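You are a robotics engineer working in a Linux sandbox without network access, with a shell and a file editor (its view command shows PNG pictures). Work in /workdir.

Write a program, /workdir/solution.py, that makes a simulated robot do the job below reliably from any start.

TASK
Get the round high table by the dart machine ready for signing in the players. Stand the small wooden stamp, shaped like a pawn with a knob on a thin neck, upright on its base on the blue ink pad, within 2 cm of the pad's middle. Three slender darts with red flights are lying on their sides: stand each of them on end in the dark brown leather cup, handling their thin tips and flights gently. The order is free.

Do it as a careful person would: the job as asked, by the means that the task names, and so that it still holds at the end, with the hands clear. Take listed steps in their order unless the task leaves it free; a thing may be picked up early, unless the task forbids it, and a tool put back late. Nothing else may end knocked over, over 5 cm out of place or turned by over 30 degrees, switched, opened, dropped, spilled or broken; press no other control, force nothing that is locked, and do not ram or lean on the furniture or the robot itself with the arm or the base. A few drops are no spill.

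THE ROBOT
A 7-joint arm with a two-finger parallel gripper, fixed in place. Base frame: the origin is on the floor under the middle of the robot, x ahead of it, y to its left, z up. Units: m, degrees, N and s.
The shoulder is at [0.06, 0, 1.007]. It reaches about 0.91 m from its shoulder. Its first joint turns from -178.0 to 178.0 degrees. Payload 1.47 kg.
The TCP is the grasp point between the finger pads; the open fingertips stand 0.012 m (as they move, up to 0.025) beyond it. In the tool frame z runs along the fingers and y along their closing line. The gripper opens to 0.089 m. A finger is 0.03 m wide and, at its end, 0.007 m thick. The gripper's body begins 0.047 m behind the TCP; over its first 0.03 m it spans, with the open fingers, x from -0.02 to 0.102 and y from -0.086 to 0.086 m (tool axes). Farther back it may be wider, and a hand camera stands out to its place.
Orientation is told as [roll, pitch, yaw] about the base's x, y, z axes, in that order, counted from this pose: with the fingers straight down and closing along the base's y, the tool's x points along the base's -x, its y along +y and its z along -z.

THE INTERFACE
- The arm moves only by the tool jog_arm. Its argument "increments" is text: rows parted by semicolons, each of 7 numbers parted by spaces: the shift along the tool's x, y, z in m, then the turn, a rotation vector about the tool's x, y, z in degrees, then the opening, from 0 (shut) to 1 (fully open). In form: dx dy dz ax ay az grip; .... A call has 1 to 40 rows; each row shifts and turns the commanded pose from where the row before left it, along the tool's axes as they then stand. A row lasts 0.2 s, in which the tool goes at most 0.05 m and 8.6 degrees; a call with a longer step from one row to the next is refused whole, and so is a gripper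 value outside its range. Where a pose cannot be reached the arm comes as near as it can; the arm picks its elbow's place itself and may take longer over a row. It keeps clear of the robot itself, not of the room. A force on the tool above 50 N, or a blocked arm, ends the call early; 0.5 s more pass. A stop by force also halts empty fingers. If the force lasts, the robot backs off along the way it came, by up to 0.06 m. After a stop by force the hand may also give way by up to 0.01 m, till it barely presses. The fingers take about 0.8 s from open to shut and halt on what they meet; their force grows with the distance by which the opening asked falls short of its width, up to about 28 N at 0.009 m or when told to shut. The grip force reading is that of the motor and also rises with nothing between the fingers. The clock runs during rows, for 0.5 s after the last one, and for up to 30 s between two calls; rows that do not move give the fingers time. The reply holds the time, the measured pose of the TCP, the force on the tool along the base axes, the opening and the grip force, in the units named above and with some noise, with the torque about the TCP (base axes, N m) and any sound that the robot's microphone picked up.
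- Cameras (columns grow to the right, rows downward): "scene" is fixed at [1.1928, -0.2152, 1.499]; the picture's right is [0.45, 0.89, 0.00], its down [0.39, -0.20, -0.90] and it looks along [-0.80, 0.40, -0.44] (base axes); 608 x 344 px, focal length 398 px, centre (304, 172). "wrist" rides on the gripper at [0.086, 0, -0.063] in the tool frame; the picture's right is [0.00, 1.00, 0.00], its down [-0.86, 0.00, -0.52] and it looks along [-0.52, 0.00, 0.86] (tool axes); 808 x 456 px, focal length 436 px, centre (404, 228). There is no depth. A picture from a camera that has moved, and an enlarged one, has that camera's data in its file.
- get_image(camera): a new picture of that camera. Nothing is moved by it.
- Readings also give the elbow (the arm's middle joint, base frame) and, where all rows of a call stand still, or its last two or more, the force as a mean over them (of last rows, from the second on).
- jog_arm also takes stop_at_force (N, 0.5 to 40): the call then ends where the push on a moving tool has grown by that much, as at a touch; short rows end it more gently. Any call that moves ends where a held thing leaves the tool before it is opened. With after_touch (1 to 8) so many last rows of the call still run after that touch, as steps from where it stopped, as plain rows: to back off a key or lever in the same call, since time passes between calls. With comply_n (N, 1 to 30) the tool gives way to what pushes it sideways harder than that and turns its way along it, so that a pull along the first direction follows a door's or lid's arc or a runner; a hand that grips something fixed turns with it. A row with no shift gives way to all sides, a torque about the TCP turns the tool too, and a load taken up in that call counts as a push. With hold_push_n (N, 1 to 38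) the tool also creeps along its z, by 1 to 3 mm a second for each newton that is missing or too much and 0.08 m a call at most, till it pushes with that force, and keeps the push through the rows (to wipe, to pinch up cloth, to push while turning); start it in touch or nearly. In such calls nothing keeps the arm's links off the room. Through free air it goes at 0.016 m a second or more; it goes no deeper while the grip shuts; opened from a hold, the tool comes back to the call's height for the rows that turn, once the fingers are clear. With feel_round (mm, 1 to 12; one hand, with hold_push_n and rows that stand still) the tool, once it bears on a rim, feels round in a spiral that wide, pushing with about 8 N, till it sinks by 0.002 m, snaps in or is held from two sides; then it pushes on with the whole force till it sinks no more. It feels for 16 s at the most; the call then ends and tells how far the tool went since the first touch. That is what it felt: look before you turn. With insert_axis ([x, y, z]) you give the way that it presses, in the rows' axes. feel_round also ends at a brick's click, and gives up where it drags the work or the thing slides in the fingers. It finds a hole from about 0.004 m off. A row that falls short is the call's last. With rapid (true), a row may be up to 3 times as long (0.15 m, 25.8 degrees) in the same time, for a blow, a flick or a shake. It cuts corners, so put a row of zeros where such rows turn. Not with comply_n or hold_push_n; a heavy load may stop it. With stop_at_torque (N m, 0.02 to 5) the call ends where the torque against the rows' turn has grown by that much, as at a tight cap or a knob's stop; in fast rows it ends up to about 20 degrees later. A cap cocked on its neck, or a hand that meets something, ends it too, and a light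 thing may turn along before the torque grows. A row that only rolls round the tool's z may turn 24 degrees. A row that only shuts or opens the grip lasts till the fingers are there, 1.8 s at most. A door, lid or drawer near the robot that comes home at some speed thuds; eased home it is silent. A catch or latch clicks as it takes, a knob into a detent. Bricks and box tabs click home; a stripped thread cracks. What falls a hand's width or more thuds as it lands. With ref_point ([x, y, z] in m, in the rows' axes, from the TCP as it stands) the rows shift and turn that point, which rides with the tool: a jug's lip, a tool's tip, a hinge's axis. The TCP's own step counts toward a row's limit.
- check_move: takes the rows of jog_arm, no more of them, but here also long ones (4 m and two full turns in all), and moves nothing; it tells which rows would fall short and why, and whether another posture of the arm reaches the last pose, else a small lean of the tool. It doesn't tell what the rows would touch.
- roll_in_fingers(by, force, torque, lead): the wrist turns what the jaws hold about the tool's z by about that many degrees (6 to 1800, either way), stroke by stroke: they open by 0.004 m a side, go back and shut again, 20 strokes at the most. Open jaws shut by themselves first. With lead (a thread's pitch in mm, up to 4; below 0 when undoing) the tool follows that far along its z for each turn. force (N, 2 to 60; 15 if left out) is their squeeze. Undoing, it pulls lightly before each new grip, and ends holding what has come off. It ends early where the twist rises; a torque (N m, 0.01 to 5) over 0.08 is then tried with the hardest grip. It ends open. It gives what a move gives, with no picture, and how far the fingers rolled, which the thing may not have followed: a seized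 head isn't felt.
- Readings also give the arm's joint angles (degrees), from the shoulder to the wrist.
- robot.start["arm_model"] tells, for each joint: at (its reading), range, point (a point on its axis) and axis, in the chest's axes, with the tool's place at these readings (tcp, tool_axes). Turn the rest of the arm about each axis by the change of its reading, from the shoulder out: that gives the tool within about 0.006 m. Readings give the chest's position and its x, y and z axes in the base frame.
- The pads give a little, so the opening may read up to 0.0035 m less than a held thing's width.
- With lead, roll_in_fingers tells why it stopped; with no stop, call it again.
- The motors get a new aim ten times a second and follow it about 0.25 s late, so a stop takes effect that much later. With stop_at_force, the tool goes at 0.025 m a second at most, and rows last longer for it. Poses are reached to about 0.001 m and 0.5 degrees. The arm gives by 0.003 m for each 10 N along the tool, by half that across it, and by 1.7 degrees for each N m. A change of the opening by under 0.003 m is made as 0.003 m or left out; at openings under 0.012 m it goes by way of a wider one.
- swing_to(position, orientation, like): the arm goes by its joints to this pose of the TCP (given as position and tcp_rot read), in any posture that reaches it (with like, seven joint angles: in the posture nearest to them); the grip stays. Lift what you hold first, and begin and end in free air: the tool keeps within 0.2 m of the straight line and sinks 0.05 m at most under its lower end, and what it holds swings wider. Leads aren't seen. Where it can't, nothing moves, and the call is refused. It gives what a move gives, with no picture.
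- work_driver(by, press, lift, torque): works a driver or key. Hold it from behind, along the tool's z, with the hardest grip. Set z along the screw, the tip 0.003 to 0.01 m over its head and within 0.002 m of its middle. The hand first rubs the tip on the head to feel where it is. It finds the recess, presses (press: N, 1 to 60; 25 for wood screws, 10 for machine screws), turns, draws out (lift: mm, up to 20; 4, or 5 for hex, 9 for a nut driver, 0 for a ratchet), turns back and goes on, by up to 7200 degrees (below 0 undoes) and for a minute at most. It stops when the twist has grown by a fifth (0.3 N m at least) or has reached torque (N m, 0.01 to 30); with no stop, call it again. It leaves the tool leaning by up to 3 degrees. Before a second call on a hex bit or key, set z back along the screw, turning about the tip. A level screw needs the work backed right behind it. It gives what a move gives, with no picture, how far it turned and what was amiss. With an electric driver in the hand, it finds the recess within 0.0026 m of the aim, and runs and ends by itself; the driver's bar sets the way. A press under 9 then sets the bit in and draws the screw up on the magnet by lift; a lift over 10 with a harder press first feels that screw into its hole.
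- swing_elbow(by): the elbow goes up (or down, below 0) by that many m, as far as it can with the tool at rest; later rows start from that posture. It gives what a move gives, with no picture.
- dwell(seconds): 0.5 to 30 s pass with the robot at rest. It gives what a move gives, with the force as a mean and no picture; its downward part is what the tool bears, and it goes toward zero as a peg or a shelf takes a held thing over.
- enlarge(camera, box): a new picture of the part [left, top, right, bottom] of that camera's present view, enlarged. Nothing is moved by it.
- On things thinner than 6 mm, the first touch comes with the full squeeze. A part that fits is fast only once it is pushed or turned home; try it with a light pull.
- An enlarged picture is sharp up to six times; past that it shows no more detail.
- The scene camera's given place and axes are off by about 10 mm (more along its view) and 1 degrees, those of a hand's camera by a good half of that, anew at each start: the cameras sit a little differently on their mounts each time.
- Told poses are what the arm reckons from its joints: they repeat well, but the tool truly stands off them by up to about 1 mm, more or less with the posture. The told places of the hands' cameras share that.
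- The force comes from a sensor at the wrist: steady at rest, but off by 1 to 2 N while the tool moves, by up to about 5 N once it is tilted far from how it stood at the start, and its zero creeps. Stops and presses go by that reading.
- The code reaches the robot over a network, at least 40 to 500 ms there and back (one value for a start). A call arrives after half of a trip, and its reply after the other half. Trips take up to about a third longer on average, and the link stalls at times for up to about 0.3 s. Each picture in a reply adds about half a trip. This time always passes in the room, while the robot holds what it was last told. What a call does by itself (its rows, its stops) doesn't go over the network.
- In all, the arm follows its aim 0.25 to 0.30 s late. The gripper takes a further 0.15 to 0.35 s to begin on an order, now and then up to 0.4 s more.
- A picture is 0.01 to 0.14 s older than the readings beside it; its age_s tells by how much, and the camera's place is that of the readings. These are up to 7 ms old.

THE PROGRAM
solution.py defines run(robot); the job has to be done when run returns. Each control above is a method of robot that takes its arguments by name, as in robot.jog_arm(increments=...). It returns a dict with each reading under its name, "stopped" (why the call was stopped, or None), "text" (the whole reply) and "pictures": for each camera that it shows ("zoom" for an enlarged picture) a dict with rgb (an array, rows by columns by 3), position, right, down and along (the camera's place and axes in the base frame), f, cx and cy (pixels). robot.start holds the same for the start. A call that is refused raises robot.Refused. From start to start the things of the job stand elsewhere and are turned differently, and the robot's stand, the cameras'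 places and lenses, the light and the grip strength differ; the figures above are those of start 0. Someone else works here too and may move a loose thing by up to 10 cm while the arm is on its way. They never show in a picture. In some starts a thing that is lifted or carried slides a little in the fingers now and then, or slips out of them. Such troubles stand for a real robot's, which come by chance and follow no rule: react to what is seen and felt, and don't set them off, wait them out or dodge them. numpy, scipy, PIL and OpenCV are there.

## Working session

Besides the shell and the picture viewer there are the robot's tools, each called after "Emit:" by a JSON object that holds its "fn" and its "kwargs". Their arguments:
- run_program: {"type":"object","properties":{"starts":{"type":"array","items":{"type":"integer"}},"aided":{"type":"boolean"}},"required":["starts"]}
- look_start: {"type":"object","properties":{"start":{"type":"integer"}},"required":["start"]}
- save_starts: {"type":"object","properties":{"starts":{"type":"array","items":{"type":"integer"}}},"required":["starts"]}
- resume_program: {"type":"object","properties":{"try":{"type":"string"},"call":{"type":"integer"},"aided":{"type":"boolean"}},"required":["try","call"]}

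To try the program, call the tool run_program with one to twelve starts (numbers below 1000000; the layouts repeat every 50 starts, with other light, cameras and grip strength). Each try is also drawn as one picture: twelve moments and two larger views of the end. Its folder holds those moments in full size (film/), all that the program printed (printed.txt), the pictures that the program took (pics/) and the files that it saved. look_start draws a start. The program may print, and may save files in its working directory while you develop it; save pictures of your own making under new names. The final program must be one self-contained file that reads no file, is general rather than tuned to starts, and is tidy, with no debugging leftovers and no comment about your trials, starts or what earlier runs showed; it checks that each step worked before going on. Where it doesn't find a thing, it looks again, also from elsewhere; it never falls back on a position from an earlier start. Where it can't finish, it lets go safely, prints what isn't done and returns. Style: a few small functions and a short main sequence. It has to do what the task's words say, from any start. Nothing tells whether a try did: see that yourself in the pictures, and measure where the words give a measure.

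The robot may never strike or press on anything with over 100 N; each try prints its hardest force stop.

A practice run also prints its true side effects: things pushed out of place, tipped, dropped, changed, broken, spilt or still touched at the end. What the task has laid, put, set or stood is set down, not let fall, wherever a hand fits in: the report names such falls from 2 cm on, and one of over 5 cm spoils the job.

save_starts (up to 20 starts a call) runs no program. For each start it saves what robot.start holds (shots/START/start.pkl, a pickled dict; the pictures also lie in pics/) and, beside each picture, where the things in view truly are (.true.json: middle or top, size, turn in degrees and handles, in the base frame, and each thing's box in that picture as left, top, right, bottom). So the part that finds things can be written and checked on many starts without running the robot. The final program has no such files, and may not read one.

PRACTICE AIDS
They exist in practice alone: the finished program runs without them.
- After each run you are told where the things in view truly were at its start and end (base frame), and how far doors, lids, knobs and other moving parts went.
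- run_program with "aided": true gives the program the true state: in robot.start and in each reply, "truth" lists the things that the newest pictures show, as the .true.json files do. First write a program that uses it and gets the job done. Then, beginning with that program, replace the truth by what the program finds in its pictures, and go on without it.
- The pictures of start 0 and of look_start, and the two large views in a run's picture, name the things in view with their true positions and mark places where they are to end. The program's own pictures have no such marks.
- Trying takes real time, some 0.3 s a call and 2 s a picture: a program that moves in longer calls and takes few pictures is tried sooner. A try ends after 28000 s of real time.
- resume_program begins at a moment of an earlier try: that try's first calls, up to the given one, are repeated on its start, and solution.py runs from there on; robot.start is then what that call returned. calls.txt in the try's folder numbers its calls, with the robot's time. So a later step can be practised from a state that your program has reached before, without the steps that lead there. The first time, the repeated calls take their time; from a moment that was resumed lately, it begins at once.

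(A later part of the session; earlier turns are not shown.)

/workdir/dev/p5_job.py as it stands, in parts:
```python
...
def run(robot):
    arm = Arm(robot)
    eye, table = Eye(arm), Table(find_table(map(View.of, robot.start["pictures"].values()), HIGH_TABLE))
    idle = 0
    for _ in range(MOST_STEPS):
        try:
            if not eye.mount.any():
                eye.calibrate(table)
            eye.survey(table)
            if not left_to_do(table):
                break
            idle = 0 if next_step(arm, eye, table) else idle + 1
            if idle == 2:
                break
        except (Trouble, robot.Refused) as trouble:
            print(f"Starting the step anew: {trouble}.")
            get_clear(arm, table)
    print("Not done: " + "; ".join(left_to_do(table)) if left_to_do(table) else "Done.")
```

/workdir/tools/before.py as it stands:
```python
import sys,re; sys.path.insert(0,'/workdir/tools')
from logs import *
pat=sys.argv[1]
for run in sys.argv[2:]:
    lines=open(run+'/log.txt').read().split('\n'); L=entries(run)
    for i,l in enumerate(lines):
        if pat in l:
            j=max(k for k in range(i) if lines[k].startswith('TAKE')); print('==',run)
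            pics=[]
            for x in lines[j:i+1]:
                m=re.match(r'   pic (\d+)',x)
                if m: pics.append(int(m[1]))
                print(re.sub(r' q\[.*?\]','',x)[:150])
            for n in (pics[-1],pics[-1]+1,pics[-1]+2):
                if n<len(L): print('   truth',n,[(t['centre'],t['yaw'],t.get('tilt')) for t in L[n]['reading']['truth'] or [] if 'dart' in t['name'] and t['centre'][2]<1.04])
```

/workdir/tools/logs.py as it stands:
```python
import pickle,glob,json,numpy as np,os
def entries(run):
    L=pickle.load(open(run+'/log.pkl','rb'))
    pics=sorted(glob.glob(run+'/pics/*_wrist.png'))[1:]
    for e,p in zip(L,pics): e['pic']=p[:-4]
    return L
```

View /workdir/view/m.png

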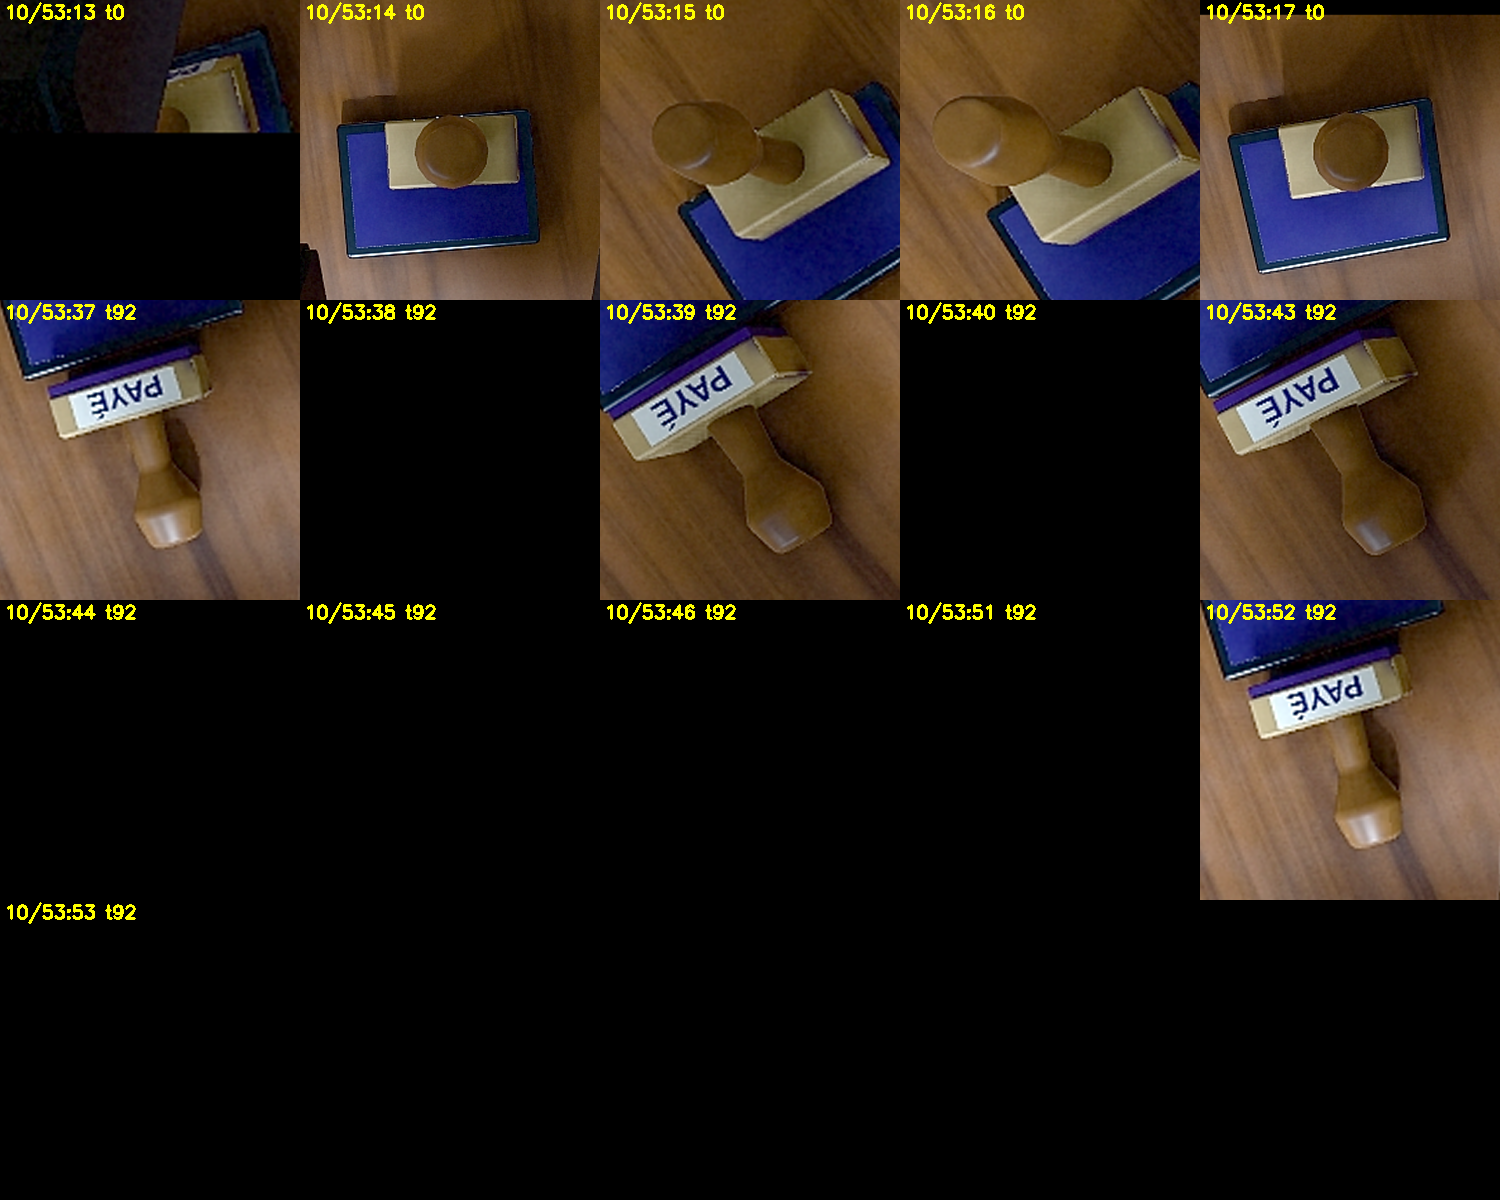

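```bash
cd /workdir && for r in runs/00[789]* runs/010*; do echo "$r $(grep -c 'TAKE' $r/log.txt) takes: $(sort $r/printed.txt | uniq -c | cut -c5-90 | sed 's/Starting the step anew: //' | tr '\n' ';')"; done; python3 tools/before.py 'held thing left the fingers' runs/010* runs/008* | grep -E "^==|TAKE|LAY|CUP SIDE|left the tool|truth" | cut -c1-200
```

```text
runs/007_start0  takes:   1       jog t101.4 [0.7177, 0.0355, 1.0275] F[-0.2, -0.2, -0.1] o0.0244 q[-3, 37, -1;  1       jog t104.1 [0.7178, 0.0356, 1.0156] F[-0.3, -0.2, 0.7] o0.0244 q[-3, 36, -1,;  1       jog t105.2 [0.7179, 0.0352, 1.0211] F[-0.3, -0.1, -0.2] o0.0244 q[-4, 36, -1;  1       jog t106.7 [0.7179, 0.0353, 1.0211] F[-0.2, 0.0, -0.2] o0.0185 q[-4, 36, -1,;  1       jog t108.6 [0.7177, 0.0354, 1.0156] F[-0.3, 0.0, 0.7] o0.0185 q[-4, 36, -1, ;  1       jog t110.1 [0.7177, 0.0354, 1.0156] F[0.1, 0.0, -0.2] o0.0088 q[-4, 36, -1, ;  1       jog t111.3 [0.7078, 0.0347, 1.0416] F[-0.1, -0.2, -0.1] o0.0088 q[-4, 34, 0,;  1       jog t118.9 [0.7383, 0.0373, 1.0156] F[-0.2, -0.1, 0.5] o0.0088 q[1, 26, 0, 8;  1       jog t120.4 [0.7382, 0.0372, 1.0158] F[-0.1, -0.5, 0.3] o0.0176 q[1, 26, 0, 8;  1       jog t121.6 [0.7389, 0.037, 1.0414] F[-0.6, -0.4, 0.5] o0.0176 q[1, 26, 0, 76;  1       jog t125.3 [0.5826, -0.0028, 1.1655] F[-0.1, -0.2, -0.1] o0.0447 q[-5, -19, ;  1       jog t127.8 [0.6329, -0.0022, 1.0551] F[-0.2, -0.1, 0.0] o0.0447 q[1, -6, -3,;  1       jog t129.8 [0.6859, 0.0173, 1.0283] F[-0.1, -0.2, 0.0] o0.0176 q[2, 6, -1, 1;  1       jog t132.5 [0.6856, 0.0173, 1.0154] F[-0.2, -0.1, 0.7] o0.0176 q[2, 7, 0, 11;  1       jog t134.0 [0.6856, 0.0173, 1.0154] F[-0.1, -0.1, 0.0] o0.0 q[2, 7, 0, 118, ;  1       jog t135.5 [0.6856, 0.0173, 1.0154] F[-0.3, -0.2, -0.1] o0.0181 q[2, 7, 0, 1;  1       jog t137.4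 [0.6518, 0.0046, 1.0503] F[-0.2, -0.2, -0.3] o0.0181 q[1, -2, -2,;  1       jog t150.3 [0.6774, 0.0799, 1.165] F[-0.2, 0.2, 0.0] o0.0447 q[-11, 42, 0, 3;  1       jog t152.8 [0.726, 0.0915, 1.0553] F[-0.2, 0.0, -0.3] o0.0447 q[-9, 51, 0, 4;  1       jog t154.8 [0.7232, 0.1523, 1.0274] F[-0.1, 0.0, -0.1] o0.0239 q[-3, 45, 0, ;  1       jog t157.4 [0.7236, 0.1529, 1.0145] F[-0.3, 0.3, 0.5] o0.0239 q[-3, 46, 1, 5;  1       jog t158.5 [0.7236, 0.1529, 1.0192] F[0.1, 0.0, -0.1] o0.0239 q[-3, 45, 1, 5;  1       jog t160.0 [0.7235, 0.1528, 1.0199] F[-0.1, 0.1, 0.0] o0.0181 q[-3, 45, 1, 5;  1       jog t162.0 [0.724, 0.1527, 1.0146] F[-0.3, -0.1, 0.5] o0.0181 q[-3, 46, 1, 5;  1       jog t163.4 [0.7239, 0.1527, 1.0146] F[0.0, -0.1, 0.1] o0.0088 q[-3, 46, 1, 5;  1       jog t164.9 [0.7137, 0.1505, 1.04] F[-0.2, 0.0, -0.1] o0.0 q[-4, 42, 1, 57, 4;  1       jog t166.7 [0.7154, 0.1123, 1.0716] F[0.1, 0.3, -0.4] o0.0 q[-8, 46, 1, 47, ;  1       jog t179.5 [0.6507, 0.1267, 1.1615] F[0.0, -0.1, -0.2] o0.0447 q[3, 31, 1, 4;  1       jog t181.9 [0.6994, 0.1396, 1.0517] F[-0.3, 0.2, 0.1] o0.0447 q[4, 36, 2, 56;  1       jog t184.2 [0.7019, 0.1666, 1.0239] F[-0.2, 0.0, -0.1] o0.0176 q[7, 36, 2, 6;  1       jog t186.3 [0.702, 0.1663, 1.0159] F[-0.5, -0.1, 0.5] o0.0176 q[7, 36, 2, 62;  1       jog t188.1 [0.7019, 0.1662, 1.0164] F[-0.1, -0.3, 1.3] o0.0088 q[7, 36, 2, 6;  1       jog t189.4 [0.692, 0.1637, 1.0411] F[0.3, -0.1, -0.5] o0.0088 q[6, 34, 2, 62;  1       jog t202.3 [0.6565, 0.1317, 1.0163] F[-0.1, -0.1, 0.6] o0.0088 q[22, 39, -4,;  1       jog t203.8 [0.6565, 0.1317, 1.0163] F[-0.1, -0.2, 0.2] o0.0176 q[22, 39, -4,;  1       jog t205.0 [0.6573, 0.1318, 1.0418] F[-0.4, 0.0, 0.5] o0.0176 q[22, 42, -5, ;  1       jog t215.1 [0.5878, 0.0182, 1.1645] F[-0.2, -0.1, 0.2] o0.0443 q[-22, 9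, 3, ;  1       jog t217.6 [0.6387, 0.0253, 1.0555] F[-0.4, 0.2, 0.4] o0.0447 q[-19, 19, 4, ;  1       jog t219.6 [0.6493, 0.085, 1.0264] F[-0.4, 0.3, -0.2] o0.0176 q[-15, 20, 7, ;  1       jog t222.2 [0.6491, 0.0849, 1.0148] F[-0.1, 0.4, 0.9] o0.0176 q[-12, 20, 4, ;  1       jog t223.7 [0.6496, 0.086, 1.0147] F[-0.1, 0.3, 0.1] o0.0036 q[-12, 20, 4, 9;  1       jog t225.0 [0.639, 0.0841, 1.0397] F[-0.3, 0.2, -0.4] o0.0036 q[-12, 17, 4, ;  1       jog t237.8 [0.5025, 0.1194, 1.1865] F[-0.3, 0.2, -0.3] o0.0036 q[3, -20, 4, ;  1       jog t240.3 [0.4964, 0.113, 1.1209] F[-0.1, 0.1, 0.3] o0.0036 q[4, -27, 2, 12;  1       jog t245.5 [0.5032, 0.1204, 1.0817] F[-0.3, 0.1, -0.1] o0.0036 q[4, -22, 5, ;  1       jog t246.9 [0.5028, 0.1194, 1.0817] F[-0.5, 0.2, 0.1] o0.012 q[3, -22, 5, 12;  1       jog t248.6 [0.4923, 0.1102, 1.1088] F[-0.4, 0.2, 0.0] o0.012 q[3, -25, 4, 12;  1       jog t250.5 [0.4855, 0.1037, 1.1312] F[0.0, 0.0, 0.0] o0.0399 q[2, -26, 3, 12;  1       jog t252.7 [0.4678, 0.0879, 1.1999] F[-0.4, 0.2, 0.3] o0.0888 q[1, -27, 2, 1;  1       jog t263.3 [0.7241, 0.0663, 1.1625] F[-0.4, 0.0, 0.0] o0.0447 q[6, 18, -4, 7;  1       jog t265.8 [0.7738, 0.0715, 1.0518] F[-0.1, 0.0, 0.0] o0.0447 q[2, 27, 2, 78;  1       jog t268.1 [0.8105, 0.0864, 1.0243] F[-0.3, -0.1, 0.0] o0.0181 q[4, 37, 1, 6;  1       jog t270.5 [0.8113, 0.086, 1.0164] F[-0.4, 0.1, 0.7] o0.0181 q[4, 37, 2, 68,;  1       jog t272.0 [0.8113, 0.0859, 1.0164] F[-0.2, -0.2, 0.2] o0.0097 q[4, 37, 2, 6;  1       jog t273.4 [0.8014, 0.0846, 1.0406] F[-0.4, -0.1, -0.2] o0.0097 q[4, 35, 2, ;  1       jog t279.0 [0.8201, 0.1021, 1.0161] F[-0.3, 0.0, 0.6] o0.0097 q[3, 46, 0, 53;  1       jog t28.4 [0.4259, 0.2556, 1.1991] F[-0.2, -0.3, 0.1] o0.0888 q[36, -15, -1,;  1       jog t280.5 [0.82, 0.102, 1.0162] F[-0.1, 0.0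, 0.7] o0.0185 q[3, 46, 0, 53, 2;  1       jog t281.8 [0.8199, 0.1014, 1.0411] F[0.0, -0.3, 0.0] o0.0185 q[3, 46, 0, 47;  1       jog t285.7 [0.6822, 0.0228, 1.1647] F[-0.1, -0.2, 0.0] o0.0451 q[-7, 4, 0, 9;  1       jog t288.0 [0.73, 0.0278, 1.0515] F[-0.3, -0.1, 0.3] o0.0451 q[-6, 15, 2, 10;  1       jog t290.2 [0.7781, 0.0669, 1.0229] F[-0.2, -0.1, 0.1] o0.0185 q[-3, 26, 4, ;  1       jog t292.4 [0.7781, 0.0667, 1.0147] F[-0.3, 0.0, 0.8] o0.0185 q[-3, 26, 4, 9;  1       jog t294.4 [0.7781, 0.0667, 1.0146] F[-0.2, 0.0, 0.0] o0.0036 q[-3, 26, 4, 9;  1       jog t295.7 [0.768, 0.066, 1.0392] F[-0.1, 0.0, 0.0] o0.0036 q[-3, 23, 3, 92,;  1       jog t30.8 [0.467, 0.2835, 1.089] F[0.2, -0.1, 0.1] o0.0888 q[36, -9, 0, 111,;  1       jog t306.7 [0.4998, 0.1163, 1.1889] F[-0.3, 0.1, 0.0] o0.0036 q[3, -21, 4, 1;  1       jog t309.2 [0.4931, 0.1104, 1.1216] F[0.0, 0.2, -0.2] o0.0036 q[4, -27, 2, 1;  1       jog t315.1 [0.5017, 0.1178, 1.0778] F[0.0, 0.2, -0.1] o0.0036 q[3, -22, 5, 1;  1       jog t317.0 [0.5016, 0.1178, 1.0779] F[-0.1, 0.1, 0.0] o0.012 q[3, -22, 5, 13;  1       jog t318.7 [0.4914, 0.1082, 1.1041] F[-0.2, 0.1, -0.4] o0.012 q[2, -25, 4, 1;  1       jog t32.6 [0.4849, 0.2939, 1.0613] F[-0.3, 0.0, 0.2] o0.0601 q[35, -4, 0, 11;  1       jog t320.6 [0.4838, 0.1021, 1.127] F[-0.1, -0.1, -0.1] o0.0399 q[2, -26, 4, ;  1       jog t322.6 [0.4665, 0.0866, 1.1961] F[-0.2, -0.2, -0.1] o0.0888 q[0, -28, 2,;  1       jog t34.9 [0.4851, 0.2939, 1.0488] F[-0.1, 0.2, 0.3] o0.0601 q[35, -4, 0, 11;  1       jog t37.0 [0.4852, 0.2939, 1.0492] F[-0.2, -0.3, 0.2] o0.0279 q[35, -4, 0, 1;  1       jog t38.2 [0.4771, 0.2888, 1.0738] F[0.0, -0.1, -0.6] o0.0279 q[35, -6, 0, 1;  1       jog t43.9 [0.5792, 0.357, 1.0622] F[-0.2, -0.1, 0.6] o0.0279 q[37, 20, 0, 79;  1       jog t45.3 [0.5792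, 0.357, 1.0621] F[-0.1, -0.3, 0.2] o0.0605 q[37, 20, 0, 79;  1       jog t46.6 [0.5656, 0.3566, 1.1096] F[0.0, 0.1, -0.3] o0.0605 q[38, 19, 1, 73;  1       jog t54.7 [0.5393, 0.0002, 1.1649] F[0.0, 0.1, 0.1] o0.0451 q[-17, -17, -2, ;  1       jog t57.0 [0.5886, 0.0053, 1.055] F[0.1, 0.0, 0.2] o0.0451 q[-14, -6, 0, 122;  1       jog t59.0 [0.6285, 0.0523, 1.0274] F[-0.1, -0.2, 0.0] o0.0185 q[-10, 2, 4, 1;  1       jog t61.7 [0.6288, 0.0519, 1.0147] F[-0.5, -0.1, 0.9] o0.0185 q[-10, 2, 4, 1;  1       jog t63.4 [0.6288, 0.0519, 1.0146] F[-0.1, 0.0, 0.4] o0.0036 q[-10, 2, 4, 12;  1       jog t64.8 [0.6178, 0.0516, 1.0391] F[-0.1, 0.1, -0.5] o0.0036 q[-10, -1, 4, ;  1       jog t71.0 [0.5034, 0.1251, 1.1869] F[0.0, -0.3, -0.5] o0.0036 q[33, -8, -3, ;  1       jog t73.5 [0.4967, 0.1325, 1.1216] F[-0.1, -0.5, -0.2] o0.0036 q[33, -12, 0,;  1       jog t79.3 [0.505, 0.1237, 1.0778] F[-0.2, -0.1, 0.2] o0.0036 q[32, -10, -3, ;  1       jog t80.8 [0.505, 0.1238, 1.0777] F[-0.2, -0.2, -0.2] o0.012 q[32, -10, -3, ;  1       jog t82.4 [0.4947, 0.1346, 1.1045] F[-0.1, -0.2, -0.1] o0.012 q[33, -11, -2,;  1       jog t84.4 [0.4889, 0.1414, 1.1268] F[-0.1, -0.2, -0.2] o0.0399 q[33, -11, -1;  1       jog t86.4 [0.4732, 0.1585, 1.1956] F[-0.2, -0.1, -0.1] o0.0884 q[34, -10, 2,;  1       jog t97.2 [0.6624, 0.0054, 1.1652] F[0.0, -0.1, 0.0] o0.0451 q[-8, 34, -1, 3;  1       jog t99.7 [0.7123, 0.0081, 1.0553] F[-0.1, 0.0, -0.2] o0.0451 q[-6, 38, -1, ;  1       swi t1.9 [0.3656, 0.0133, 1.3038] F[0.1, 0.1, -0.1] o0.0888 q[-21, -26, 14, ;  1       swi t11.4 [0.6535, 0.1583, 1.2518] F[0.2, 0.0, 0.4] o0.0888 q[10, 16, 3, 58,;  1       swi t113.4 [0.7234, 0.0349, 1.0413] F[-0.2, -0.1, -0.5] o0.0088 q[-1, 30, 0,;  1       swi t115.1 [0.7387, 0.0368, 1.0405] F[-0.2, 0.3, -0.4] o0.0088 q[1, 26, 0, 7;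  1       swi t123.6 [0.5823, -0.003, 1.1657] F[0.0, 0.0, 0.3] o0.0176 q[-5, -19, -1, ;  1       swi t13.5 [0.6545, 0.0971, 1.1878] F[0.3, -0.4, -0.5] o0.0888 q[2, 27, 1, 48;  1       swi t139.1 [0.5578, 0.0769, 1.1899] F[-0.1, 0.1, -0.1] o0.0181 q[8, -19, -6,;  1       swi t140.9 [0.4633, 0.149, 1.3287] F[-0.4, -0.3, -0.2] o0.0181 q[20, -20, 0,;  1       swi t143.3 [0.6527, 0.2182, 1.3159] F[0.0, -0.3, 0.0] o0.0181 q[20, 10, 0, 6;  1       swi t146.5 [0.6653, 0.1491, 1.2403] F[-0.3, 0.1, 0.0] o0.0181 q[1, 26, 5, 46;  1       swi t148.5 [0.6775, 0.0798, 1.1662] F[-0.1, 0.0, -0.2] o0.0181 q[-11, 42, 0,;  1       swi t16.0 [0.6214, 0.0842, 1.1756] F[-0.2, -0.2, 0.1] o0.0888 q[9, -4, -2, 9;  1       swi t168.7 [0.5888, 0.1305, 1.1993] F[-0.2, -0.1, 0.0] o0.0 q[4, 7, -1, 77, ;  1       swi t170.8 [0.4635, 0.1488, 1.3288] F[-0.1, -0.1, -0.1] o0.0 q[21, -20, 0, 8;  1       swi t173.0 [0.652, 0.2179, 1.3169] F[-0.3, -0.1, 0.1] o0.0 q[20, 10, 0, 65, ;  1       swi t176.0 [0.6517, 0.1726, 1.2384] F[-0.3, -0.2, -0.4] o0.0 q[11, 18, 2, 57;  1       swi t177.8 [0.6512, 0.1264, 1.1612] F[0.0, 0.2, -0.2] o0.0 q[3, 31, 1, 46, 1;  1       swi t18.1 [0.5887, 0.0721, 1.1649] F[-0.1, -0.1, 0.3] o0.0888 q[8, -20, 0, 1;  1       swi t192.3 [0.6832, 0.1552, 1.0703] F[-0.2, 0.2, -0.1] o0.0088 q[9, 41, 1, 4;  1       swi t194.4 [0.667, 0.1516, 1.0713] F[-0.1, 0.1, -0.2] o0.0088 q[14, 34, 0, 5;  1       swi t196.4 [0.6602, 0.1413, 1.0699] F[-0.3, 0.2, -0.6] o0.0088 q[18, 36, -2,;  1       swi t198.4 [0.6564, 0.1317, 1.0403] F[-0.3, -0.1, 0.0] o0.0088 q[22, 41, -4,;  1       swi t20.6 [0.6239, 0.0686, 1.177] F[0.0, 0.0, 0.1] o0.0888 q[8, -4, 1, 98, -;  1       swi t207.2 [0.6398, 0.1034, 1.0715] F[-0.2, -0.1, -0.2] o0.0176 q[11, 38, -2;  1       swi t209.3 [0.6227, 0.0746, 1.1033] F[-0.4, 0.1, 0.0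] o0.0176 q[0, 30, 1, 53;  1       swi t211.4 [0.6054, 0.0472, 1.1343] F[-0.4, 0.1, 0.1] o0.0176 q[-11, 20, 2, ;  1       swi t213.6 [0.5877, 0.0179, 1.1647] F[-0.2, 0.0, 0.0] o0.0176 q[-22, 9, 3, 8;  1       swi t22.7 [0.6592, 0.0648, 1.189] F[-0.2, 0.0, -0.4] o0.0888 q[14, 27, -2, 4;  1       swi t227.9 [0.6059, 0.0854, 1.2394] F[-0.3, 0.3, -0.3] o0.0036 q[-10, 14, 1,;  1       swi t229.8 [0.572, 0.0871, 1.2396] F[-0.5, 0.1, -0.2] o0.0036 q[-6, 5, -1, 7;  1       swi t231.8 [0.5392, 0.089, 1.2399] F[-0.1, 0.3, 0.1] o0.0036 q[-4, -4, 0, 84;  1       swi t233.8 [0.5054, 0.0898, 1.2395] F[-0.2, 0.2, -0.3] o0.0036 q[-1, -14, 0,;  1       swi t235.8 [0.4723, 0.0917, 1.2163] F[-0.2, 0.0, -0.1] o0.0036 q[2, -25, 1, ;  1       swi t25.4 [0.5418, 0.16, 1.1933] F[-0.3, 0.0, -0.3] o0.0888 q[15, -1, 7, 84,;  1       swi t254.8 [0.4674, 0.0961, 1.2057] F[-0.5, 0.0, 0.1] o0.0888 q[5, -28, 2, 1;  1       swi t256.7 [0.4665, 0.1039, 1.213] F[-0.4, 0.2, 0.2] o0.0888 q[10, -30, 1, 1;  1       swi t258.7 [0.4659, 0.1116, 1.218] F[-0.3, 0.2, 0.0] o0.0888 q[15, -31, 0, 1;  1       swi t261.5 [0.7242, 0.0663, 1.1622] F[-0.3, 0.1, 0.1] o0.0888 q[6, 18, -4, 7;  1       swi t27.3 [0.425, 0.2554, 1.1993] F[-0.3, 0.0, 0.2] o0.0888 q[37, -15, -1, 9;  1       swi t275.3 [0.8203, 0.1018, 1.0411] F[-0.3, -0.1, -0.1] o0.0097 q[3, 47, -1,;  1       swi t284.0 [0.6818, 0.0226, 1.1645] F[-0.1, 0.1, 0.2] o0.0185 q[-7, 4, 0, 98;  1       swi t298.6 [0.6931, 0.0709, 1.2392] F[-0.4, 0.0, -0.2] o0.0036 q[0, 10, -5, ;  1       swi t300.5 [0.6187, 0.0778, 1.239] F[-0.4, -0.1, -0.3] o0.0036 q[3, -2, -6, ;  1       swi t302.6 [0.5444, 0.083, 1.2394] F[-0.3, -0.2, -0.2] o0.0036 q[2, -13, -2,;  1       swi t304.7 [0.4697, 0.0896, 1.2175] F[-0.2, 0.0, -0.2] o0.0036 q[2, -26, 1, ;  1       swi t324.6 [0.4668, 0.0942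, 1.203] F[-0.2, 0.0, -0.2] o0.0888 q[4, -28, 2, 1;  1       swi t326.5 [0.4664, 0.1026, 1.2112] F[-0.3, 0.2, 0.0] o0.0884 q[10, -30, 1, ;  1       swi t328.5 [0.4659, 0.1112, 1.2189] F[0.0, 0.0, 0.0] o0.0888 q[15, -31, 0, 1;  1       swi t330.9 [0.4634, 0.149, 1.3288] F[-0.1, 0.1, -0.2] o0.0888 q[20, -20, 0, ;  1       swi t333.1 [0.6528, 0.2186, 1.3158] F[-0.4, 0.2, 0.1] o0.0888 q[19, 10, 1, 6;  1       swi t4.0 [0.4141, 0.0809, 1.3161] F[-0.5, -0.3, 0.4] o0.0888 q[-1, -24, 9, 8;  1       swi t40.1 [0.5795, 0.3571, 1.082] F[-0.1, -0.1, -0.5] o0.0279 q[37, 21, 0, 7;  1       swi t48.4 [0.5456, 0.3335, 1.1694] F[-0.1, -0.1, 0.0] o0.0605 q[32, -1, 3, 9;  1       swi t50.9 [0.5428, 0.1663, 1.1665] F[-0.1, 0.0, -0.2] o0.0605 q[8, -13, 3, 1;  1       swi t52.9 [0.5391, -0.0002, 1.1649] F[-0.1, -0.1, 0.1] o0.0605 q[-17, -17, -;  1       swi t6.2 [0.4635, 0.1488, 1.3289] F[0.1, 0.0, 0.2] o0.0888 q[20, -20, 0, 88,;  1       swi t67.1 [0.5465, 0.1039, 1.1895] F[-0.2, 0.0, -0.1] o0.0036 q[-4, 1, 8, 82;  1       swi t69.0 [0.4761, 0.1554, 1.2171] F[-0.1, 0.1, -0.6] o0.0036 q[35, -8, 0, 9;  1       swi t8.4 [0.6527, 0.2182, 1.3164] F[0.2, -0.1, 0.3] o0.0888 q[20, 10, 1, 64,;  1       swi t88.5 [0.4698, 0.1344, 1.2071] F[0.1, -0.1, 0.1] o0.0884 q[27, -20, -1, ;  1       swi t90.6 [0.4663, 0.111, 1.2183] F[-0.1, -0.2, -0.4] o0.0884 q[14, -31, 1, ;  1       swi t93.4 [0.564, 0.0582, 1.1917] F[-0.3, 0.1, -0.1] o0.0884 q[4, -5, -2, 91;  1       swi t95.5 [0.6625, 0.0056, 1.1659] F[-0.1, 0.1, 0.2] o0.0884 q[-8, 34, -1, 3;  1    cup: azimuth [312.] reach [0.021] gap [0.001] touched True [ 0.0005 -0.0001  0.;  1    cup: azimuth [42.] reach [0.021] gap [0.001] touched True [ 0.0003 -0.0001 -0.0;  1    cup: azimuth [42.] reach [0.021] gap [0.001] touched True [-0.0009 -0.      0.0;  1    flights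 1131;  1    flights 1352;  1    flights 537;  1    stage 0.03 -10.0 50.0;  1    stage 0.03 0.0 20.0;  1    stage 0.03 170.0 20.0;  1    stage 0.03 180.0 30.0;  1    usable ##..################........................################ out 15 r 0.;  1    usable ##..###############............................############# out 15 r 0.;  1    usable ##...#################......................################ out 15 r 0.; 60 .;  1 END [('stamp', [0.58, 0.358, 1.039], 0), (' dart', [0.524, 0.137, 1.051], 75), (' ;  9 STEP;  1 TROUBLE the fingers missed the dart;  1 TROUBLE the held thing left the fingers;
runs/007_start1  takes:   1       jog t101.7 [0.2848, -0.4174, 1.0794] F[-0.6, -0.5, -0.1] o0.0036 q[-46, 8, -;  1       jog t103.0 [0.2848, -0.4173, 1.0795] F[-0.7, -0.3, 0.4] o0.012 q[-46, 8, -3,;  1       jog t104.4 [0.2987, -0.4141, 1.105] F[-0.4, -0.2, 0.1] o0.012 q[-45, 10, -2,;  1       jog t106.0 [0.3072, -0.4122, 1.1275] F[-0.4, 0.0, -0.1] o0.04 q[-44, 12, -2,;  1       jog t107.8 [0.3305, -0.4075, 1.1975] F[-0.6, -0.2, 0.1] o0.0884 q[-42, 24, -;  1       jog t117.6 [0.0123, -0.7056, 1.1632] F[-1.5, -0.7, -3.2] o0.0445 q[-110, 36,;  1       jog t119.5 [0.014, -0.7558, 1.0526] F[-1.8, -1.1, -3.5] o0.0445 q[-108, 50, ;  1       jog t121.0 [0.0728, -0.7925, 1.0252] F[-1.8, -1.1, -3.1] o0.0177 q[-102, 58,;  1       jog t123.6 [0.0726, -0.7923, 1.0123] F[-1.8, -0.4, -2.2] o0.0177 q[-102, 58,;  1       jog t125.2 [0.0726, -0.7923, 1.0122] F[-1.8, -0.4, -2.9] o0.0036 q[-102, 58,;  1       jog t126.3 [0.0723, -0.7823, 1.0369] F[-1.9, -0.8, -3.4] o0.0036 q[-103, 54,;  1       jog t132.1 [0.0717, -0.76, 1.0123] F[-2.8, -1.3, -2.7] o0.0036 q[-93, 32, 0,;  1       jog t133.3 [0.0719, -0.76, 1.0125] F[-2.3, -0.9, -2.9] o0.0179 q[-93, 32, 0,;  1       jog t135.0 [0.0717, -0.7597,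 1.037] F[-2.7, -1.3, -3.2] o0.0179 q[-92, 30, -;  1       jog t138.7 [0.0363, -0.6507, 1.1645] F[-2.5, -0.3, -2.8] o0.0447 q[-96, 7, -;  1       jog t140.4 [0.0381, -0.6996, 1.0516] F[-1.9, -0.4, -3.0] o0.0447 q[-95, 20, ;  1       jog t141.8 [0.0694, -0.7525, 1.0245] F[-2.2, -0.8, -2.7] o0.0179 q[-94, 31, ;  1       jog t143.8 [0.0696, -0.7528, 1.0147] F[-2.1, -0.8, -1.7] o0.0179 q[-94, 31, ;  1       jog t145.3 [0.0696, -0.7528, 1.0145] F[-2.0, -0.9, -2.6] o0.0036 q[-94, 31, ;  1       jog t146.3 [0.0697, -0.7423, 1.0394] F[-2.1, -0.9, -3.2] o0.0036 q[-94, 28, ;  1       jog t151.9 [0.2765, -0.4113, 1.1884] F[-1.5, -0.2, -1.5] o0.0036 q[-59, -22,;  1       jog t153.9 [0.2733, -0.4029, 1.1217] F[-1.9, -0.5, -1.8] o0.0036 q[-59, -29,;  1       jog t159.1 [0.2767, -0.4138, 1.0778] F[-1.2, -0.6, -1.3] o0.0036 q[-59, -22,;  1       jog t160.3 [0.277, -0.4137, 1.078] F[-1.5, -0.3, -1.2] o0.012 q[-59, -22, -1;  1       jog t161.8 [0.2725, -0.3999, 1.1043] F[-1.3, -0.3, -1.1] o0.012 q[-59, -26, ;  1       jog t163.4 [0.2706, -0.3917, 1.1276] F[-1.5, -0.4, -1.4] o0.04 q[-58, -27, -;  1       jog t165.2 [0.2627, -0.3688, 1.1967] F[-1.3, -0.3, -1.3] o0.0889 q[-58, -29,;  1       jog t177.4 [0.1958, -0.7447, 1.1633] F[-3.3, -1.3, -3.0] o0.0447 q[-73, 25, ;  1       jog t179.3 [0.2036, -0.794, 1.053] F[-3.0, -1.4, -2.9] o0.0447 q[-71, 40, -9;  1       jog t180.9 [0.1825, -0.8604, 1.0248] F[-3.1, -1.6, -3.6] o0.0307 q[-77, 60, ;  1       jog t183.4 [0.1822, -0.8606, 1.0124] F[-3.4, -1.0, -2.1] o0.0307 q[-77, 60, ;  1       jog t184.2 [0.1834, -0.8599, 1.0176] F[-3.5, -1.4, -3.1] o0.0307 q[-77, 60, ;  1       jog t185.4 [0.1825, -0.8603, 1.0173] F[-3.0, -1.5, -3.0] o0.0179 q[-77, 60, ;  1       jog t187.1 [0.1828, -0.8601, 1.0125] F[-3.1, -1.2, -2.0] o0.0179 q[-77, 60, ;  1       jog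 t188.3 [0.1828, -0.86, 1.0134] F[-3.4, -1.4, -1.6] o0.0088 q[-76, 60, -5;  1       jog t189.5 [0.1814, -0.8503, 1.0381] F[-3.6, -1.4, -3.4] o0.0088 q[-76, 55, ;  1       jog t198.6 [0.1777, -0.818, 1.0135] F[-2.9, -1.4, -2.5] o0.0088 q[-84, 45, 2;  1       jog t199.8 [0.1777, -0.818, 1.0135] F[-2.9, -1.0, -3.5] o0.0177 q[-84, 45, 2;  1       jog t200.8 [0.1777, -0.8183, 1.0387] F[-2.7, -1.2, -3.2] o0.0177 q[-83, 44, ;  1       jog t203.6 [0.1204, -0.6809, 1.1647] F[-2.7, -0.8, -3.0] o0.0447 q[-88, 12, ;  1       jog t205.3 [0.1259, -0.7336, 1.0547] F[-2.4, -1.0, -2.4] o0.0447 q[-89, 25, ;  1       jog t206.8 [0.158, -0.7855, 1.0266] F[-3.0, -0.9, -2.9] o0.0177 q[-86, 38, 0;  1       jog t209.2 [0.1585, -0.7861, 1.0147] F[-2.6, -0.9, -2.4] o0.0177 q[-86, 39, ;  1       jog t21.2 [0.3087, -0.4277, 1.1993] F[-0.9, 0.2, -0.9] o0.0889 q[-64, -5, 4,;  1       jog t210.4 [0.1585, -0.7861, 1.0145] F[-2.7, -0.8, -2.8] o0.0036 q[-86, 39, ;  1       jog t211.4 [0.1567, -0.7765, 1.0395] F[-2.4, -0.7, -3.0] o0.0036 q[-85, 35, ;  1       jog t214.7 [0.1644, -0.7142, 1.1336] F[-1.9, -0.9, -2.4] o0.0 q[-86, 25, -2,;  1       jog t222.6 [0.1209, -0.6557, 1.1606] F[-2.4, -0.8, -2.8] o0.0452 q[-86, 7, -;  1       jog t224.5 [0.1276, -0.7057, 1.0508] F[-2.5, -1.2, -2.7] o0.0452 q[-87, 20, ;  1       jog t225.8 [0.1591, -0.7583, 1.0235] F[-2.5, -1.0, -2.6] o0.0179 q[-84, 32, ;  1       jog t227.7 [0.1595, -0.7582, 1.0145] F[-2.3, -1.2, -1.9] o0.0179 q[-84, 33, ;  1       jog t229.2 [0.1596, -0.7582, 1.0143] F[-2.6, -1.3, -2.5] o0.0036 q[-84, 33, ;  1       jog t23.0 [0.3332, -0.4715, 1.0893] F[-0.5, -0.2, -0.6] o0.0889 q[-63, 1, 3,;  1       jog t230.2 [0.1577, -0.7481, 1.0392] F[-2.3, -1.3, -2.9] o0.0036 q[-84, 29, ;  1       jog t235.6 [0.2752, -0.4086, 1.1877] F[-1.6, -0.2, -1.4] o0.0036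 q[-54, -22,;  1       jog t237.6 [0.2718, -0.3997, 1.1211] F[-1.9, -0.8, -1.9] o0.0036 q[-55, -29,;  1       jog t24.1 [0.3441, -0.4891, 1.0614] F[-0.6, -0.3, -0.2] o0.0601 q[-63, 5, 3,;  1       jog t243.1 [0.276, -0.411, 1.078] F[-1.7, -0.3, -1.1] o0.0036 q[-55, -23, -5;  1       jog t244.3 [0.276, -0.411, 1.078] F[-1.8, -0.3, -1.6] o0.012 q[-55, -23, -5,;  1       jog t245.7 [0.2721, -0.3971, 1.1041] F[-1.8, -0.7, -1.6] o0.012 q[-54, -26, ;  1       jog t247.3 [0.2687, -0.3882, 1.1274] F[-1.7, -0.4, -1.2] o0.04 q[-54, -28, -;  1       jog t249.2 [0.2618, -0.3655, 1.1966] F[-2.2, -0.8, -1.3] o0.0889 q[-54, -30,;  1       jog t26.2 [0.3438, -0.4892, 1.0488] F[-0.3, 0.1, -0.5] o0.0601 q[-63, 5, 3, ;  1       jog t27.6 [0.3439, -0.4891, 1.0491] F[-0.3, 0.0, -0.3] o0.0281 q[-63, 5, 3, ;  1       jog t28.6 [0.3389, -0.4804, 1.0742] F[-0.8, 0.0, -1.2] o0.0281 q[-62, 3, 3, ;  1       jog t31.4 [0.34, -0.5704, 1.1337] F[-0.4, 0.1, -0.5] o0.0 q[-63, 23, -1, 64,;  1       jog t40.1 [0.3037, -0.4547, 1.1988] F[-0.5, 0.4, -0.4] o0.0889 q[-63, -1, 1,;  1       jog t42.7 [0.3279, -0.498, 1.0895] F[-0.8, -0.2, -0.5] o0.0889 q[-62, 5, 0, ;  1       jog t44.0 [0.3376, -0.5162, 1.0613] F[-0.8, 0.0, -0.8] o0.0601 q[-62, 9, 0, ;  1       jog t46.0 [0.3378, -0.5162, 1.049] F[-0.6, 0.1, -0.9] o0.0601 q[-61, 9, -1, ;  1       jog t47.5 [0.3378, -0.5162, 1.0492] F[-0.5, 0.0, -0.6] o0.0283 q[-61, 9, -1,;  1       jog t48.5 [0.3332, -0.508, 1.0748] F[-0.7, -0.1, -1.0] o0.0283 q[-61, 7, -1,;  1       jog t53.4 [0.3418, -0.6145, 1.0622] F[-0.5, -0.2, -0.4] o0.0283 q[-64, 30, -;  1       jog t54.8 [0.3418, -0.6145, 1.0622] F[-0.5, -0.2, -0.5] o0.0595 q[-64, 30, -;  1       jog t56.0 [0.335, -0.6034, 1.1095] F[-0.1, 0.2, -0.7] o0.0595 q[-64, 29, -3,;  1       jog t61.7 [0.2149, -0.6575, 1.1653] F[-1.7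, -0.3, -2.5] o0.0447 q[-82, 13, -;  1       jog t63.6 [0.2295, -0.7058, 1.0552] F[-1.6, -0.6, -2.3] o0.0447 q[-82, 26, -;  1       jog t65.1 [0.2751, -0.7457, 1.0273] F[-0.9, -0.6, -2.5] o0.0177 q[-80, 37, 1;  1       jog t67.7 [0.2754, -0.7457, 1.0146] F[-1.8, -0.5, -1.8] o0.0177 q[-80, 38, 2;  1       jog t69.3 [0.2754, -0.7456, 1.0145] F[-1.7, -0.6, -2.7] o0.0036 q[-80, 38, 2;  1       jog t70.3 [0.2724, -0.7368, 1.0391] F[-1.6, -0.9, -2.5] o0.0 q[-80, 34, 1, 7;  1       jog t70.9 [0.272, -0.736, 1.0403] F[-1.6, -0.6, -2.6] o0.0 q[-80, 34, 1, 76,;  1       jog t80.5 [0.2132, -0.6461, 1.1612] F[-2.0, -0.9, -2.9] o0.0452 q[-88, 10, 4;  1       jog t82.4 [0.2266, -0.6934, 1.0519] F[-1.8, -0.3, -2.9] o0.0452 q[-82, 23, 0;  1       jog t83.9 [0.2718, -0.7351, 1.0236] F[-1.5, -0.8, -2.7] o0.0185 q[-79, 34, 0;  1       jog t85.9 [0.2717, -0.735, 1.0145] F[-2.1, -0.6, -1.9] o0.0185 q[-79, 34, 1,;  1       jog t87.1 [0.2716, -0.735, 1.0144] F[-1.9, -0.5, -2.7] o0.0036 q[-79, 34, 1,;  1       jog t88.1 [0.2692, -0.7262, 1.0388] F[-1.8, -0.5, -3.4] o0.0036 q[-79, 31, 0;  1       jog t94.6 [0.2859, -0.4163, 1.1885] F[-0.8, 0.2, 0.0] o0.0036 q[-46, 15, -2,;  1       jog t96.5 [0.2954, -0.415, 1.1226] F[-0.9, -0.2, -0.1] o0.0036 q[-44, 13, -2;  1       swi t1.9 [0.174, -0.3797, 1.322] F[-0.6, -0.1, -1.2] o0.0889 q[-70, -11, -3,;  1       swi t109.4 [0.2954, -0.3948, 1.2091] F[-0.9, 0.1, -0.1] o0.0884 q[-46, -6, -;  1       swi t11.0 [0.183, -0.7005, 1.1642] F[-1.8, -0.3, -2.4] o0.0889 q[-81, 19, 0,;  1       swi t110.8 [0.26, -0.3827, 1.2188] F[-1.4, 0.0, -1.5] o0.0884 q[-60, -29, -2;  1       swi t113.7 [0.1372, -0.5433, 1.1912] F[-0.9, 0.1, -1.9] o0.0884 q[-83, 0, -1;  1       swi t115.2 [0.0131, -0.7052, 1.1625] F[-1.7, -0.9, -3.4] o0.0884 q[-110, 36,;  1       swi t12.7 [0.1749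, -0.7008, 1.1643] F[-2.3, -1.3, -2.6] o0.0889 q[-78, 14, -;  1       swi t128.3 [0.0718, -0.7599, 1.038] F[-2.8, -1.0, -3.4] o0.0036 q[-92, 30, -;  1       swi t136.4 [0.0366, -0.6509, 1.1643] F[-2.0, -0.3, -3.1] o0.0179 q[-96, 7, -;  1       swi t14.6 [0.1677, -0.7029, 1.1644] F[-2.0, -0.3, -2.5] o0.0889 q[-76, 20, -;  1       swi t148.8 [0.1667, -0.5572, 1.1899] F[-1.4, -0.5, -2.1] o0.0036 q[-82, -3, ;  1       swi t150.6 [0.2643, -0.3723, 1.2184] F[-1.5, -0.2, -1.6] o0.0036 q[-59, -27,;  1       swi t16.5 [0.1585, -0.7056, 1.1641] F[-1.5, -0.1, -1.4] o0.0889 q[-75, 30, -;  1       swi t167.1 [0.2614, -0.3732, 1.2041] F[-1.3, 0.0, -1.4] o0.0889 q[-57, -29, ;  1       swi t169.0 [0.2608, -0.3773, 1.2108] F[-1.5, -0.3, -1.1] o0.0889 q[-65, -29,;  1       swi t170.9 [0.2595, -0.3823, 1.2189] F[-1.6, -0.5, -1.5] o0.0889 q[-61, -29,;  1       swi t172.8 [0.2275, -0.5635, 1.1901] F[-2.3, -0.8, -2.2] o0.0889 q[-67, -5, ;  1       swi t175.0 [0.1966, -0.744, 1.1634] F[-3.2, -1.0, -3.0] o0.0889 q[-72, 25, -;  1       swi t18.6 [0.2337, -0.566, 1.1817] F[-1.2, -0.2, -1.0] o0.0889 q[-70, 8, 0, ;  1       swi t191.6 [0.1804, -0.839, 1.0383] F[-3.0, -1.2, -2.8] o0.0088 q[-79, 52, -;  1       swi t193.3 [0.1792, -0.8283, 1.0385] F[-2.8, -0.9, -2.9] o0.0088 q[-82, 48, ;  1       swi t194.9 [0.1772, -0.818, 1.0388] F[-2.7, -1.1, -3.2] o0.0088 q[-83, 44, -;  1       swi t20.4 [0.3092, -0.4272, 1.1994] F[-0.5, 0.3, -0.7] o0.0889 q[-64, -5, 4,;  1       swi t202.3 [0.1207, -0.6807, 1.1652] F[-2.2, -1.0, -3.0] o0.0177 q[-88, 11, ;  1       swi t213.2 [0.191, -0.7409, 1.095] F[0.5, -0.7, -1.6] o0.0 q[-84, 31, -2, 69;  1       swi t216.1 [0.1879, -0.5912, 1.2322] F[-2.3, -0.4, -1.8] o0.0 q[-78, 5, -6, ;  1       swi t217.6 [0.2112, -0.469, 1.3291] F[-1.9, -0.4, -1.7] o0.0 q[-71, -8, -1, ;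  1       swi t219.1 [0.2643, -0.6338, 1.307] F[-2.2, -0.8, -2.1] o0.0 q[-70, 12, -3, ;  1       swi t221.2 [0.1203, -0.656, 1.1612] F[-2.0, -0.9, -3.0] o0.0 q[-86, 7, -4, 9;  1       swi t232.8 [0.2104, -0.5607, 1.2397] F[-1.9, -0.8, -2.2] o0.0036 q[-82, 0, -;  1       swi t234.5 [0.2636, -0.3726, 1.2179] F[-1.6, -0.9, -1.5] o0.0036 q[-55, -28,;  1       swi t251.1 [0.2612, -0.3714, 1.2035] F[-1.8, -0.2, -1.5] o0.0889 q[-57, -30,;  1       swi t252.9 [0.2608, -0.3769, 1.2115] F[-1.5, -0.9, -1.3] o0.0889 q[-59, -29,;  1       swi t254.8 [0.2598, -0.3827, 1.2182] F[-1.9, -0.3, -1.4] o0.0889 q[-61, -29,;  1       swi t256.5 [0.2114, -0.4693, 1.3291] F[-1.8, -0.7, -1.7] o0.0889 q[-68, -8, ;  1       swi t258.0 [0.2639, -0.6338, 1.3067] F[-2.3, -1.1, -2.1] o0.0889 q[-68, 13, ;  1       swi t3.7 [0.2113, -0.4693, 1.3289] F[-1.7, -0.7, -1.5] o0.0889 q[-64, -9, -7;  1       swi t30.2 [0.3442, -0.5831, 1.0852] F[-1.5, -0.7, -2.0] o0.0 q[-63, 24, -1, ;  1       swi t33.7 [0.2117, -0.4702, 1.3281] F[-1.5, -0.2, -1.5] o0.0 q[-65, -8, -6, ;  1       swi t36.0 [0.2647, -0.6327, 1.3074] F[-2.3, -1.1, -2.9] o0.0 q[-70, 12, -3, ;  1       swi t38.5 [0.3036, -0.4547, 1.1988] F[-0.5, 0.1, -0.5] o0.0 q[-63, -1, 1, 84;  1       swi t5.2 [0.264, -0.6337, 1.3067] F[-2.0, -0.4, -2.1] o0.0889 q[-71, 12, -2,;  1       swi t50.0 [0.3417, -0.614, 1.0827] F[-0.6, 0.1, -1.3] o0.0283 q[-65, 31, -2,;  1       swi t57.4 [0.3248, -0.5759, 1.1689] F[-1.2, -0.2, -1.9] o0.0595 q[-61, 8, -5;  1       swi t59.1 [0.2697, -0.6168, 1.167] F[-1.1, -0.3, -2.2] o0.0595 q[-72, 11, -5;  1       swi t60.5 [0.2155, -0.6585, 1.1654] F[-1.8, -0.6, -2.6] o0.0595 q[-82, 14, -;  1       swi t7.2 [0.2276, -0.6668, 1.2352] F[-1.3, -0.4, -1.8] o0.0889 q[-80, 19, 3,;  1       swi t72.3 [0.243, -0.6022, 1.1862] F[-1.4, -0.5, -1.6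] o0.0 q[-74, 8, -7, 86;  1       swi t74.1 [0.2115, -0.4687, 1.3295] F[-1.1, -0.7, -1.9] o0.0 q[-67, -9, -4, ;  1       swi t75.7 [0.2648, -0.634, 1.3062] F[-2.0, -0.6, -2.9] o0.0 q[-72, 12, 0, 67;  1       swi t77.4 [0.2388, -0.6402, 1.2333] F[-1.7, -0.6, -2.5] o0.0 q[-81, 11, 2, 7;  1       swi t78.8 [0.2132, -0.646, 1.1613] F[-2.1, -1.1, -2.8] o0.0 q[-88, 10, 4, 91;  1       swi t89.7 [0.2685, -0.7262, 1.1887] F[-1.6, -0.4, -2.8] o0.0036 q[-78, 32, -;  1       swi t9.0 [0.191, -0.7004, 1.1644] F[-1.0, -0.7, -1.7] o0.0889 q[-86, 30, 3, ;  1       swi t91.4 [0.4047, -0.5288, 1.1879] F[-0.7, -0.1, -1.2] o0.0036 q[-59, 22, -;  1       swi t93.3 [0.3267, -0.4085, 1.2191] F[-0.3, -0.1, -0.2] o0.0036 q[-42, 30, -;  1    cup: azimuth [192.] reach [0.021] gap [0.001] touched False [ 0.0002 -0.0001  0;  1    cup: azimuth [288.] reach [0.018] gap [0.001] touched True [ 0.     -0.0004  0.;  1    cup: azimuth [288.] reach [0.021] gap [0.001] touched False [-0.0003 -0.0005 -0;  1    flights 1139;  1    flights 1421;  1    flights 585;  1    stage 0.03 200.0 60.0;  1    stage 0.062 180.0 60.0;  1    usable ########........................#################...######## out 298 r 0;  2    usable ######..........................#################..######### out 298 r 0;  1    usable ######..........................#################...######## out 298 r 0; 60 .;  1 END [('stamp', [0.342, -0.614, 1.039], 0), (' dart', [0.257, -0.427, 1.052], 77), ;  9 STEP;  3 TROUBLE the held thing left the fingers;
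< truncated lines 3-53 >
...8 -0.9 -0.5]
   truth 82 [([0.594, -0.278, 0.992], -155.0, 17), ([0.503, -0.298, 0.992], -144.0, 17), ([0.533, -0.457, 0.992], 178.0, 0)]
   truth 83 [([0.594, -0.278, 0.992], -155.0, 17), ([0.502, -0.299, 0.992], -143.0, 17), ([0.533, -0.457, 0.992], 178.0, 0)]
   truth 84 [([0.594, -0.278, 0.992], -155.0, 17), ([0.502, -0.299, 0.992], -143.0, 17), ([0.533, -0.457, 0.992], 178.0, 0)]
== runs/010_start53
TAKE DART [ 0.649 -0.251  0.987] 206 [3.0e-02 1.8e+02 2.0e+01]
LAY_DART_ANEW
      390 swi t504.2 [0.6183, -0.2575, 1.041] F[0.4, -0.5, -0.3] o0.0 the held thing left the tool; the commanded pose is now the  err [ 0.4 12.5  0. 
   truth 132 [([0.594, -0.278, 0.992], -155.0, 17)]
   truth 133 [([0.583, -0.265, 0.992], -150.0, 17)]
   truth 134 [([0.583, -0.265, 0.992], -150.0, 17)]
== runs/010_start53
TAKE DART [ 0.642 -0.232  0.987] 139 [7.4e-02 1.8e+02 4.5e+01]
CUP SIDE [270.] [array([0.021]), array([0.001])]
      484 swi t630.9 [0.5169, -0.1734, 1.087] F[1.2, 0.0, 2.5] o0.0 the held thing left the tool; the commanded pose is now the  err [ 25.4  -1.7 -11.
   truth 164 [([0.594, -0.192, 0.992], 139.0, 0)]
   truth 165 [([0.541, -0.182, 0.992], 146.0, 17)]
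   truth 166 [([0.541, -0.182, 0.992], 146.0, 17)]
== runs/010_start55
TAKE DART [0.491 0.138 0.986] 62 [ 0.03 10.    8.  ]
LAY_DART_ANEW
      177 swi t284.8 [0.4789, 0.191, 1.068] F[-0.5, 0.2, -0.4] o0.0 the held thing left the tool; the commanded pose is now the  err [0.9 0.4 1. ]
   truth 52 [([0.518, 0.194, 0.992], 63.0, 17)]
   truth 53 [([0.495, 0.184, 0.992], -23.0, 0)]
   truth 54 [([0.495, 0.184, 0.992], -23.0, 0)]grep: runs/007_start0/log.txt: No such file or directory
grep: runs/007_start1/log.txt: No such file or directory
grep: runs/007_start10/log.txt: No such file or directory
grep: runs/007_start32/log.txt: No such file or directory
```

```bash
cd /workdir && for r in runs/00[89]* runs/010*; do echo "${r#runs/} takes $(grep -c '^TAKE' $r/log.txt) slips $(grep -c 'PRINT.*held thing left' $r/log.txt) lays $(grep -c '^LAY' $r/log.txt)"; done | paste - - - | head -12
```

```text
008_start11 takes 0 slips 0 lays 0	008_start13 takes 0 slips 0 lays 0	008_start14 takes 0 slips 0 lays 0
008_start17 takes 0 slips 0 lays 0	008_start2 takes 0 slips 0 lays 0	008_start21 takes 0 slips 0 lays 0
008_start26 takes 0 slips 0 lays 0	008_start28 takes 0 slips 0 lays 0	008_start31 takes 0 slips 0 lays 0
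008_start37 takes 0 slips 0 lays 0	008_start6 takes 0 slips 0 lays 0	008_start8 takes 0 slips 0 lays 0
009_start14 takes 6 slips 0 lays 1	009_start2 takes 6 slips 1 lays 1	010_start50 takes 7 slips 0 lays 2
010_start51 takes 6 slips 0 lays 2	010_start53 takes 17 slips 6 lays 4	010_start55 takes 8 slips 1 lays 2
010_start57 takes 5 slips 0 lays 1	010_start59 takes 2 slips 0 lays 1	010_start60 takes 8 slips 0 lays 3
010_start62 takes 9 slips 0 lays 4	010_start65 takes 5 slips 0 lays 1	010_start67 takes 7 slips 0 lays 2
010_start81 takes 9 slips 0 lays 3	010_start82 takes 7 slips 0 lays 2	
```

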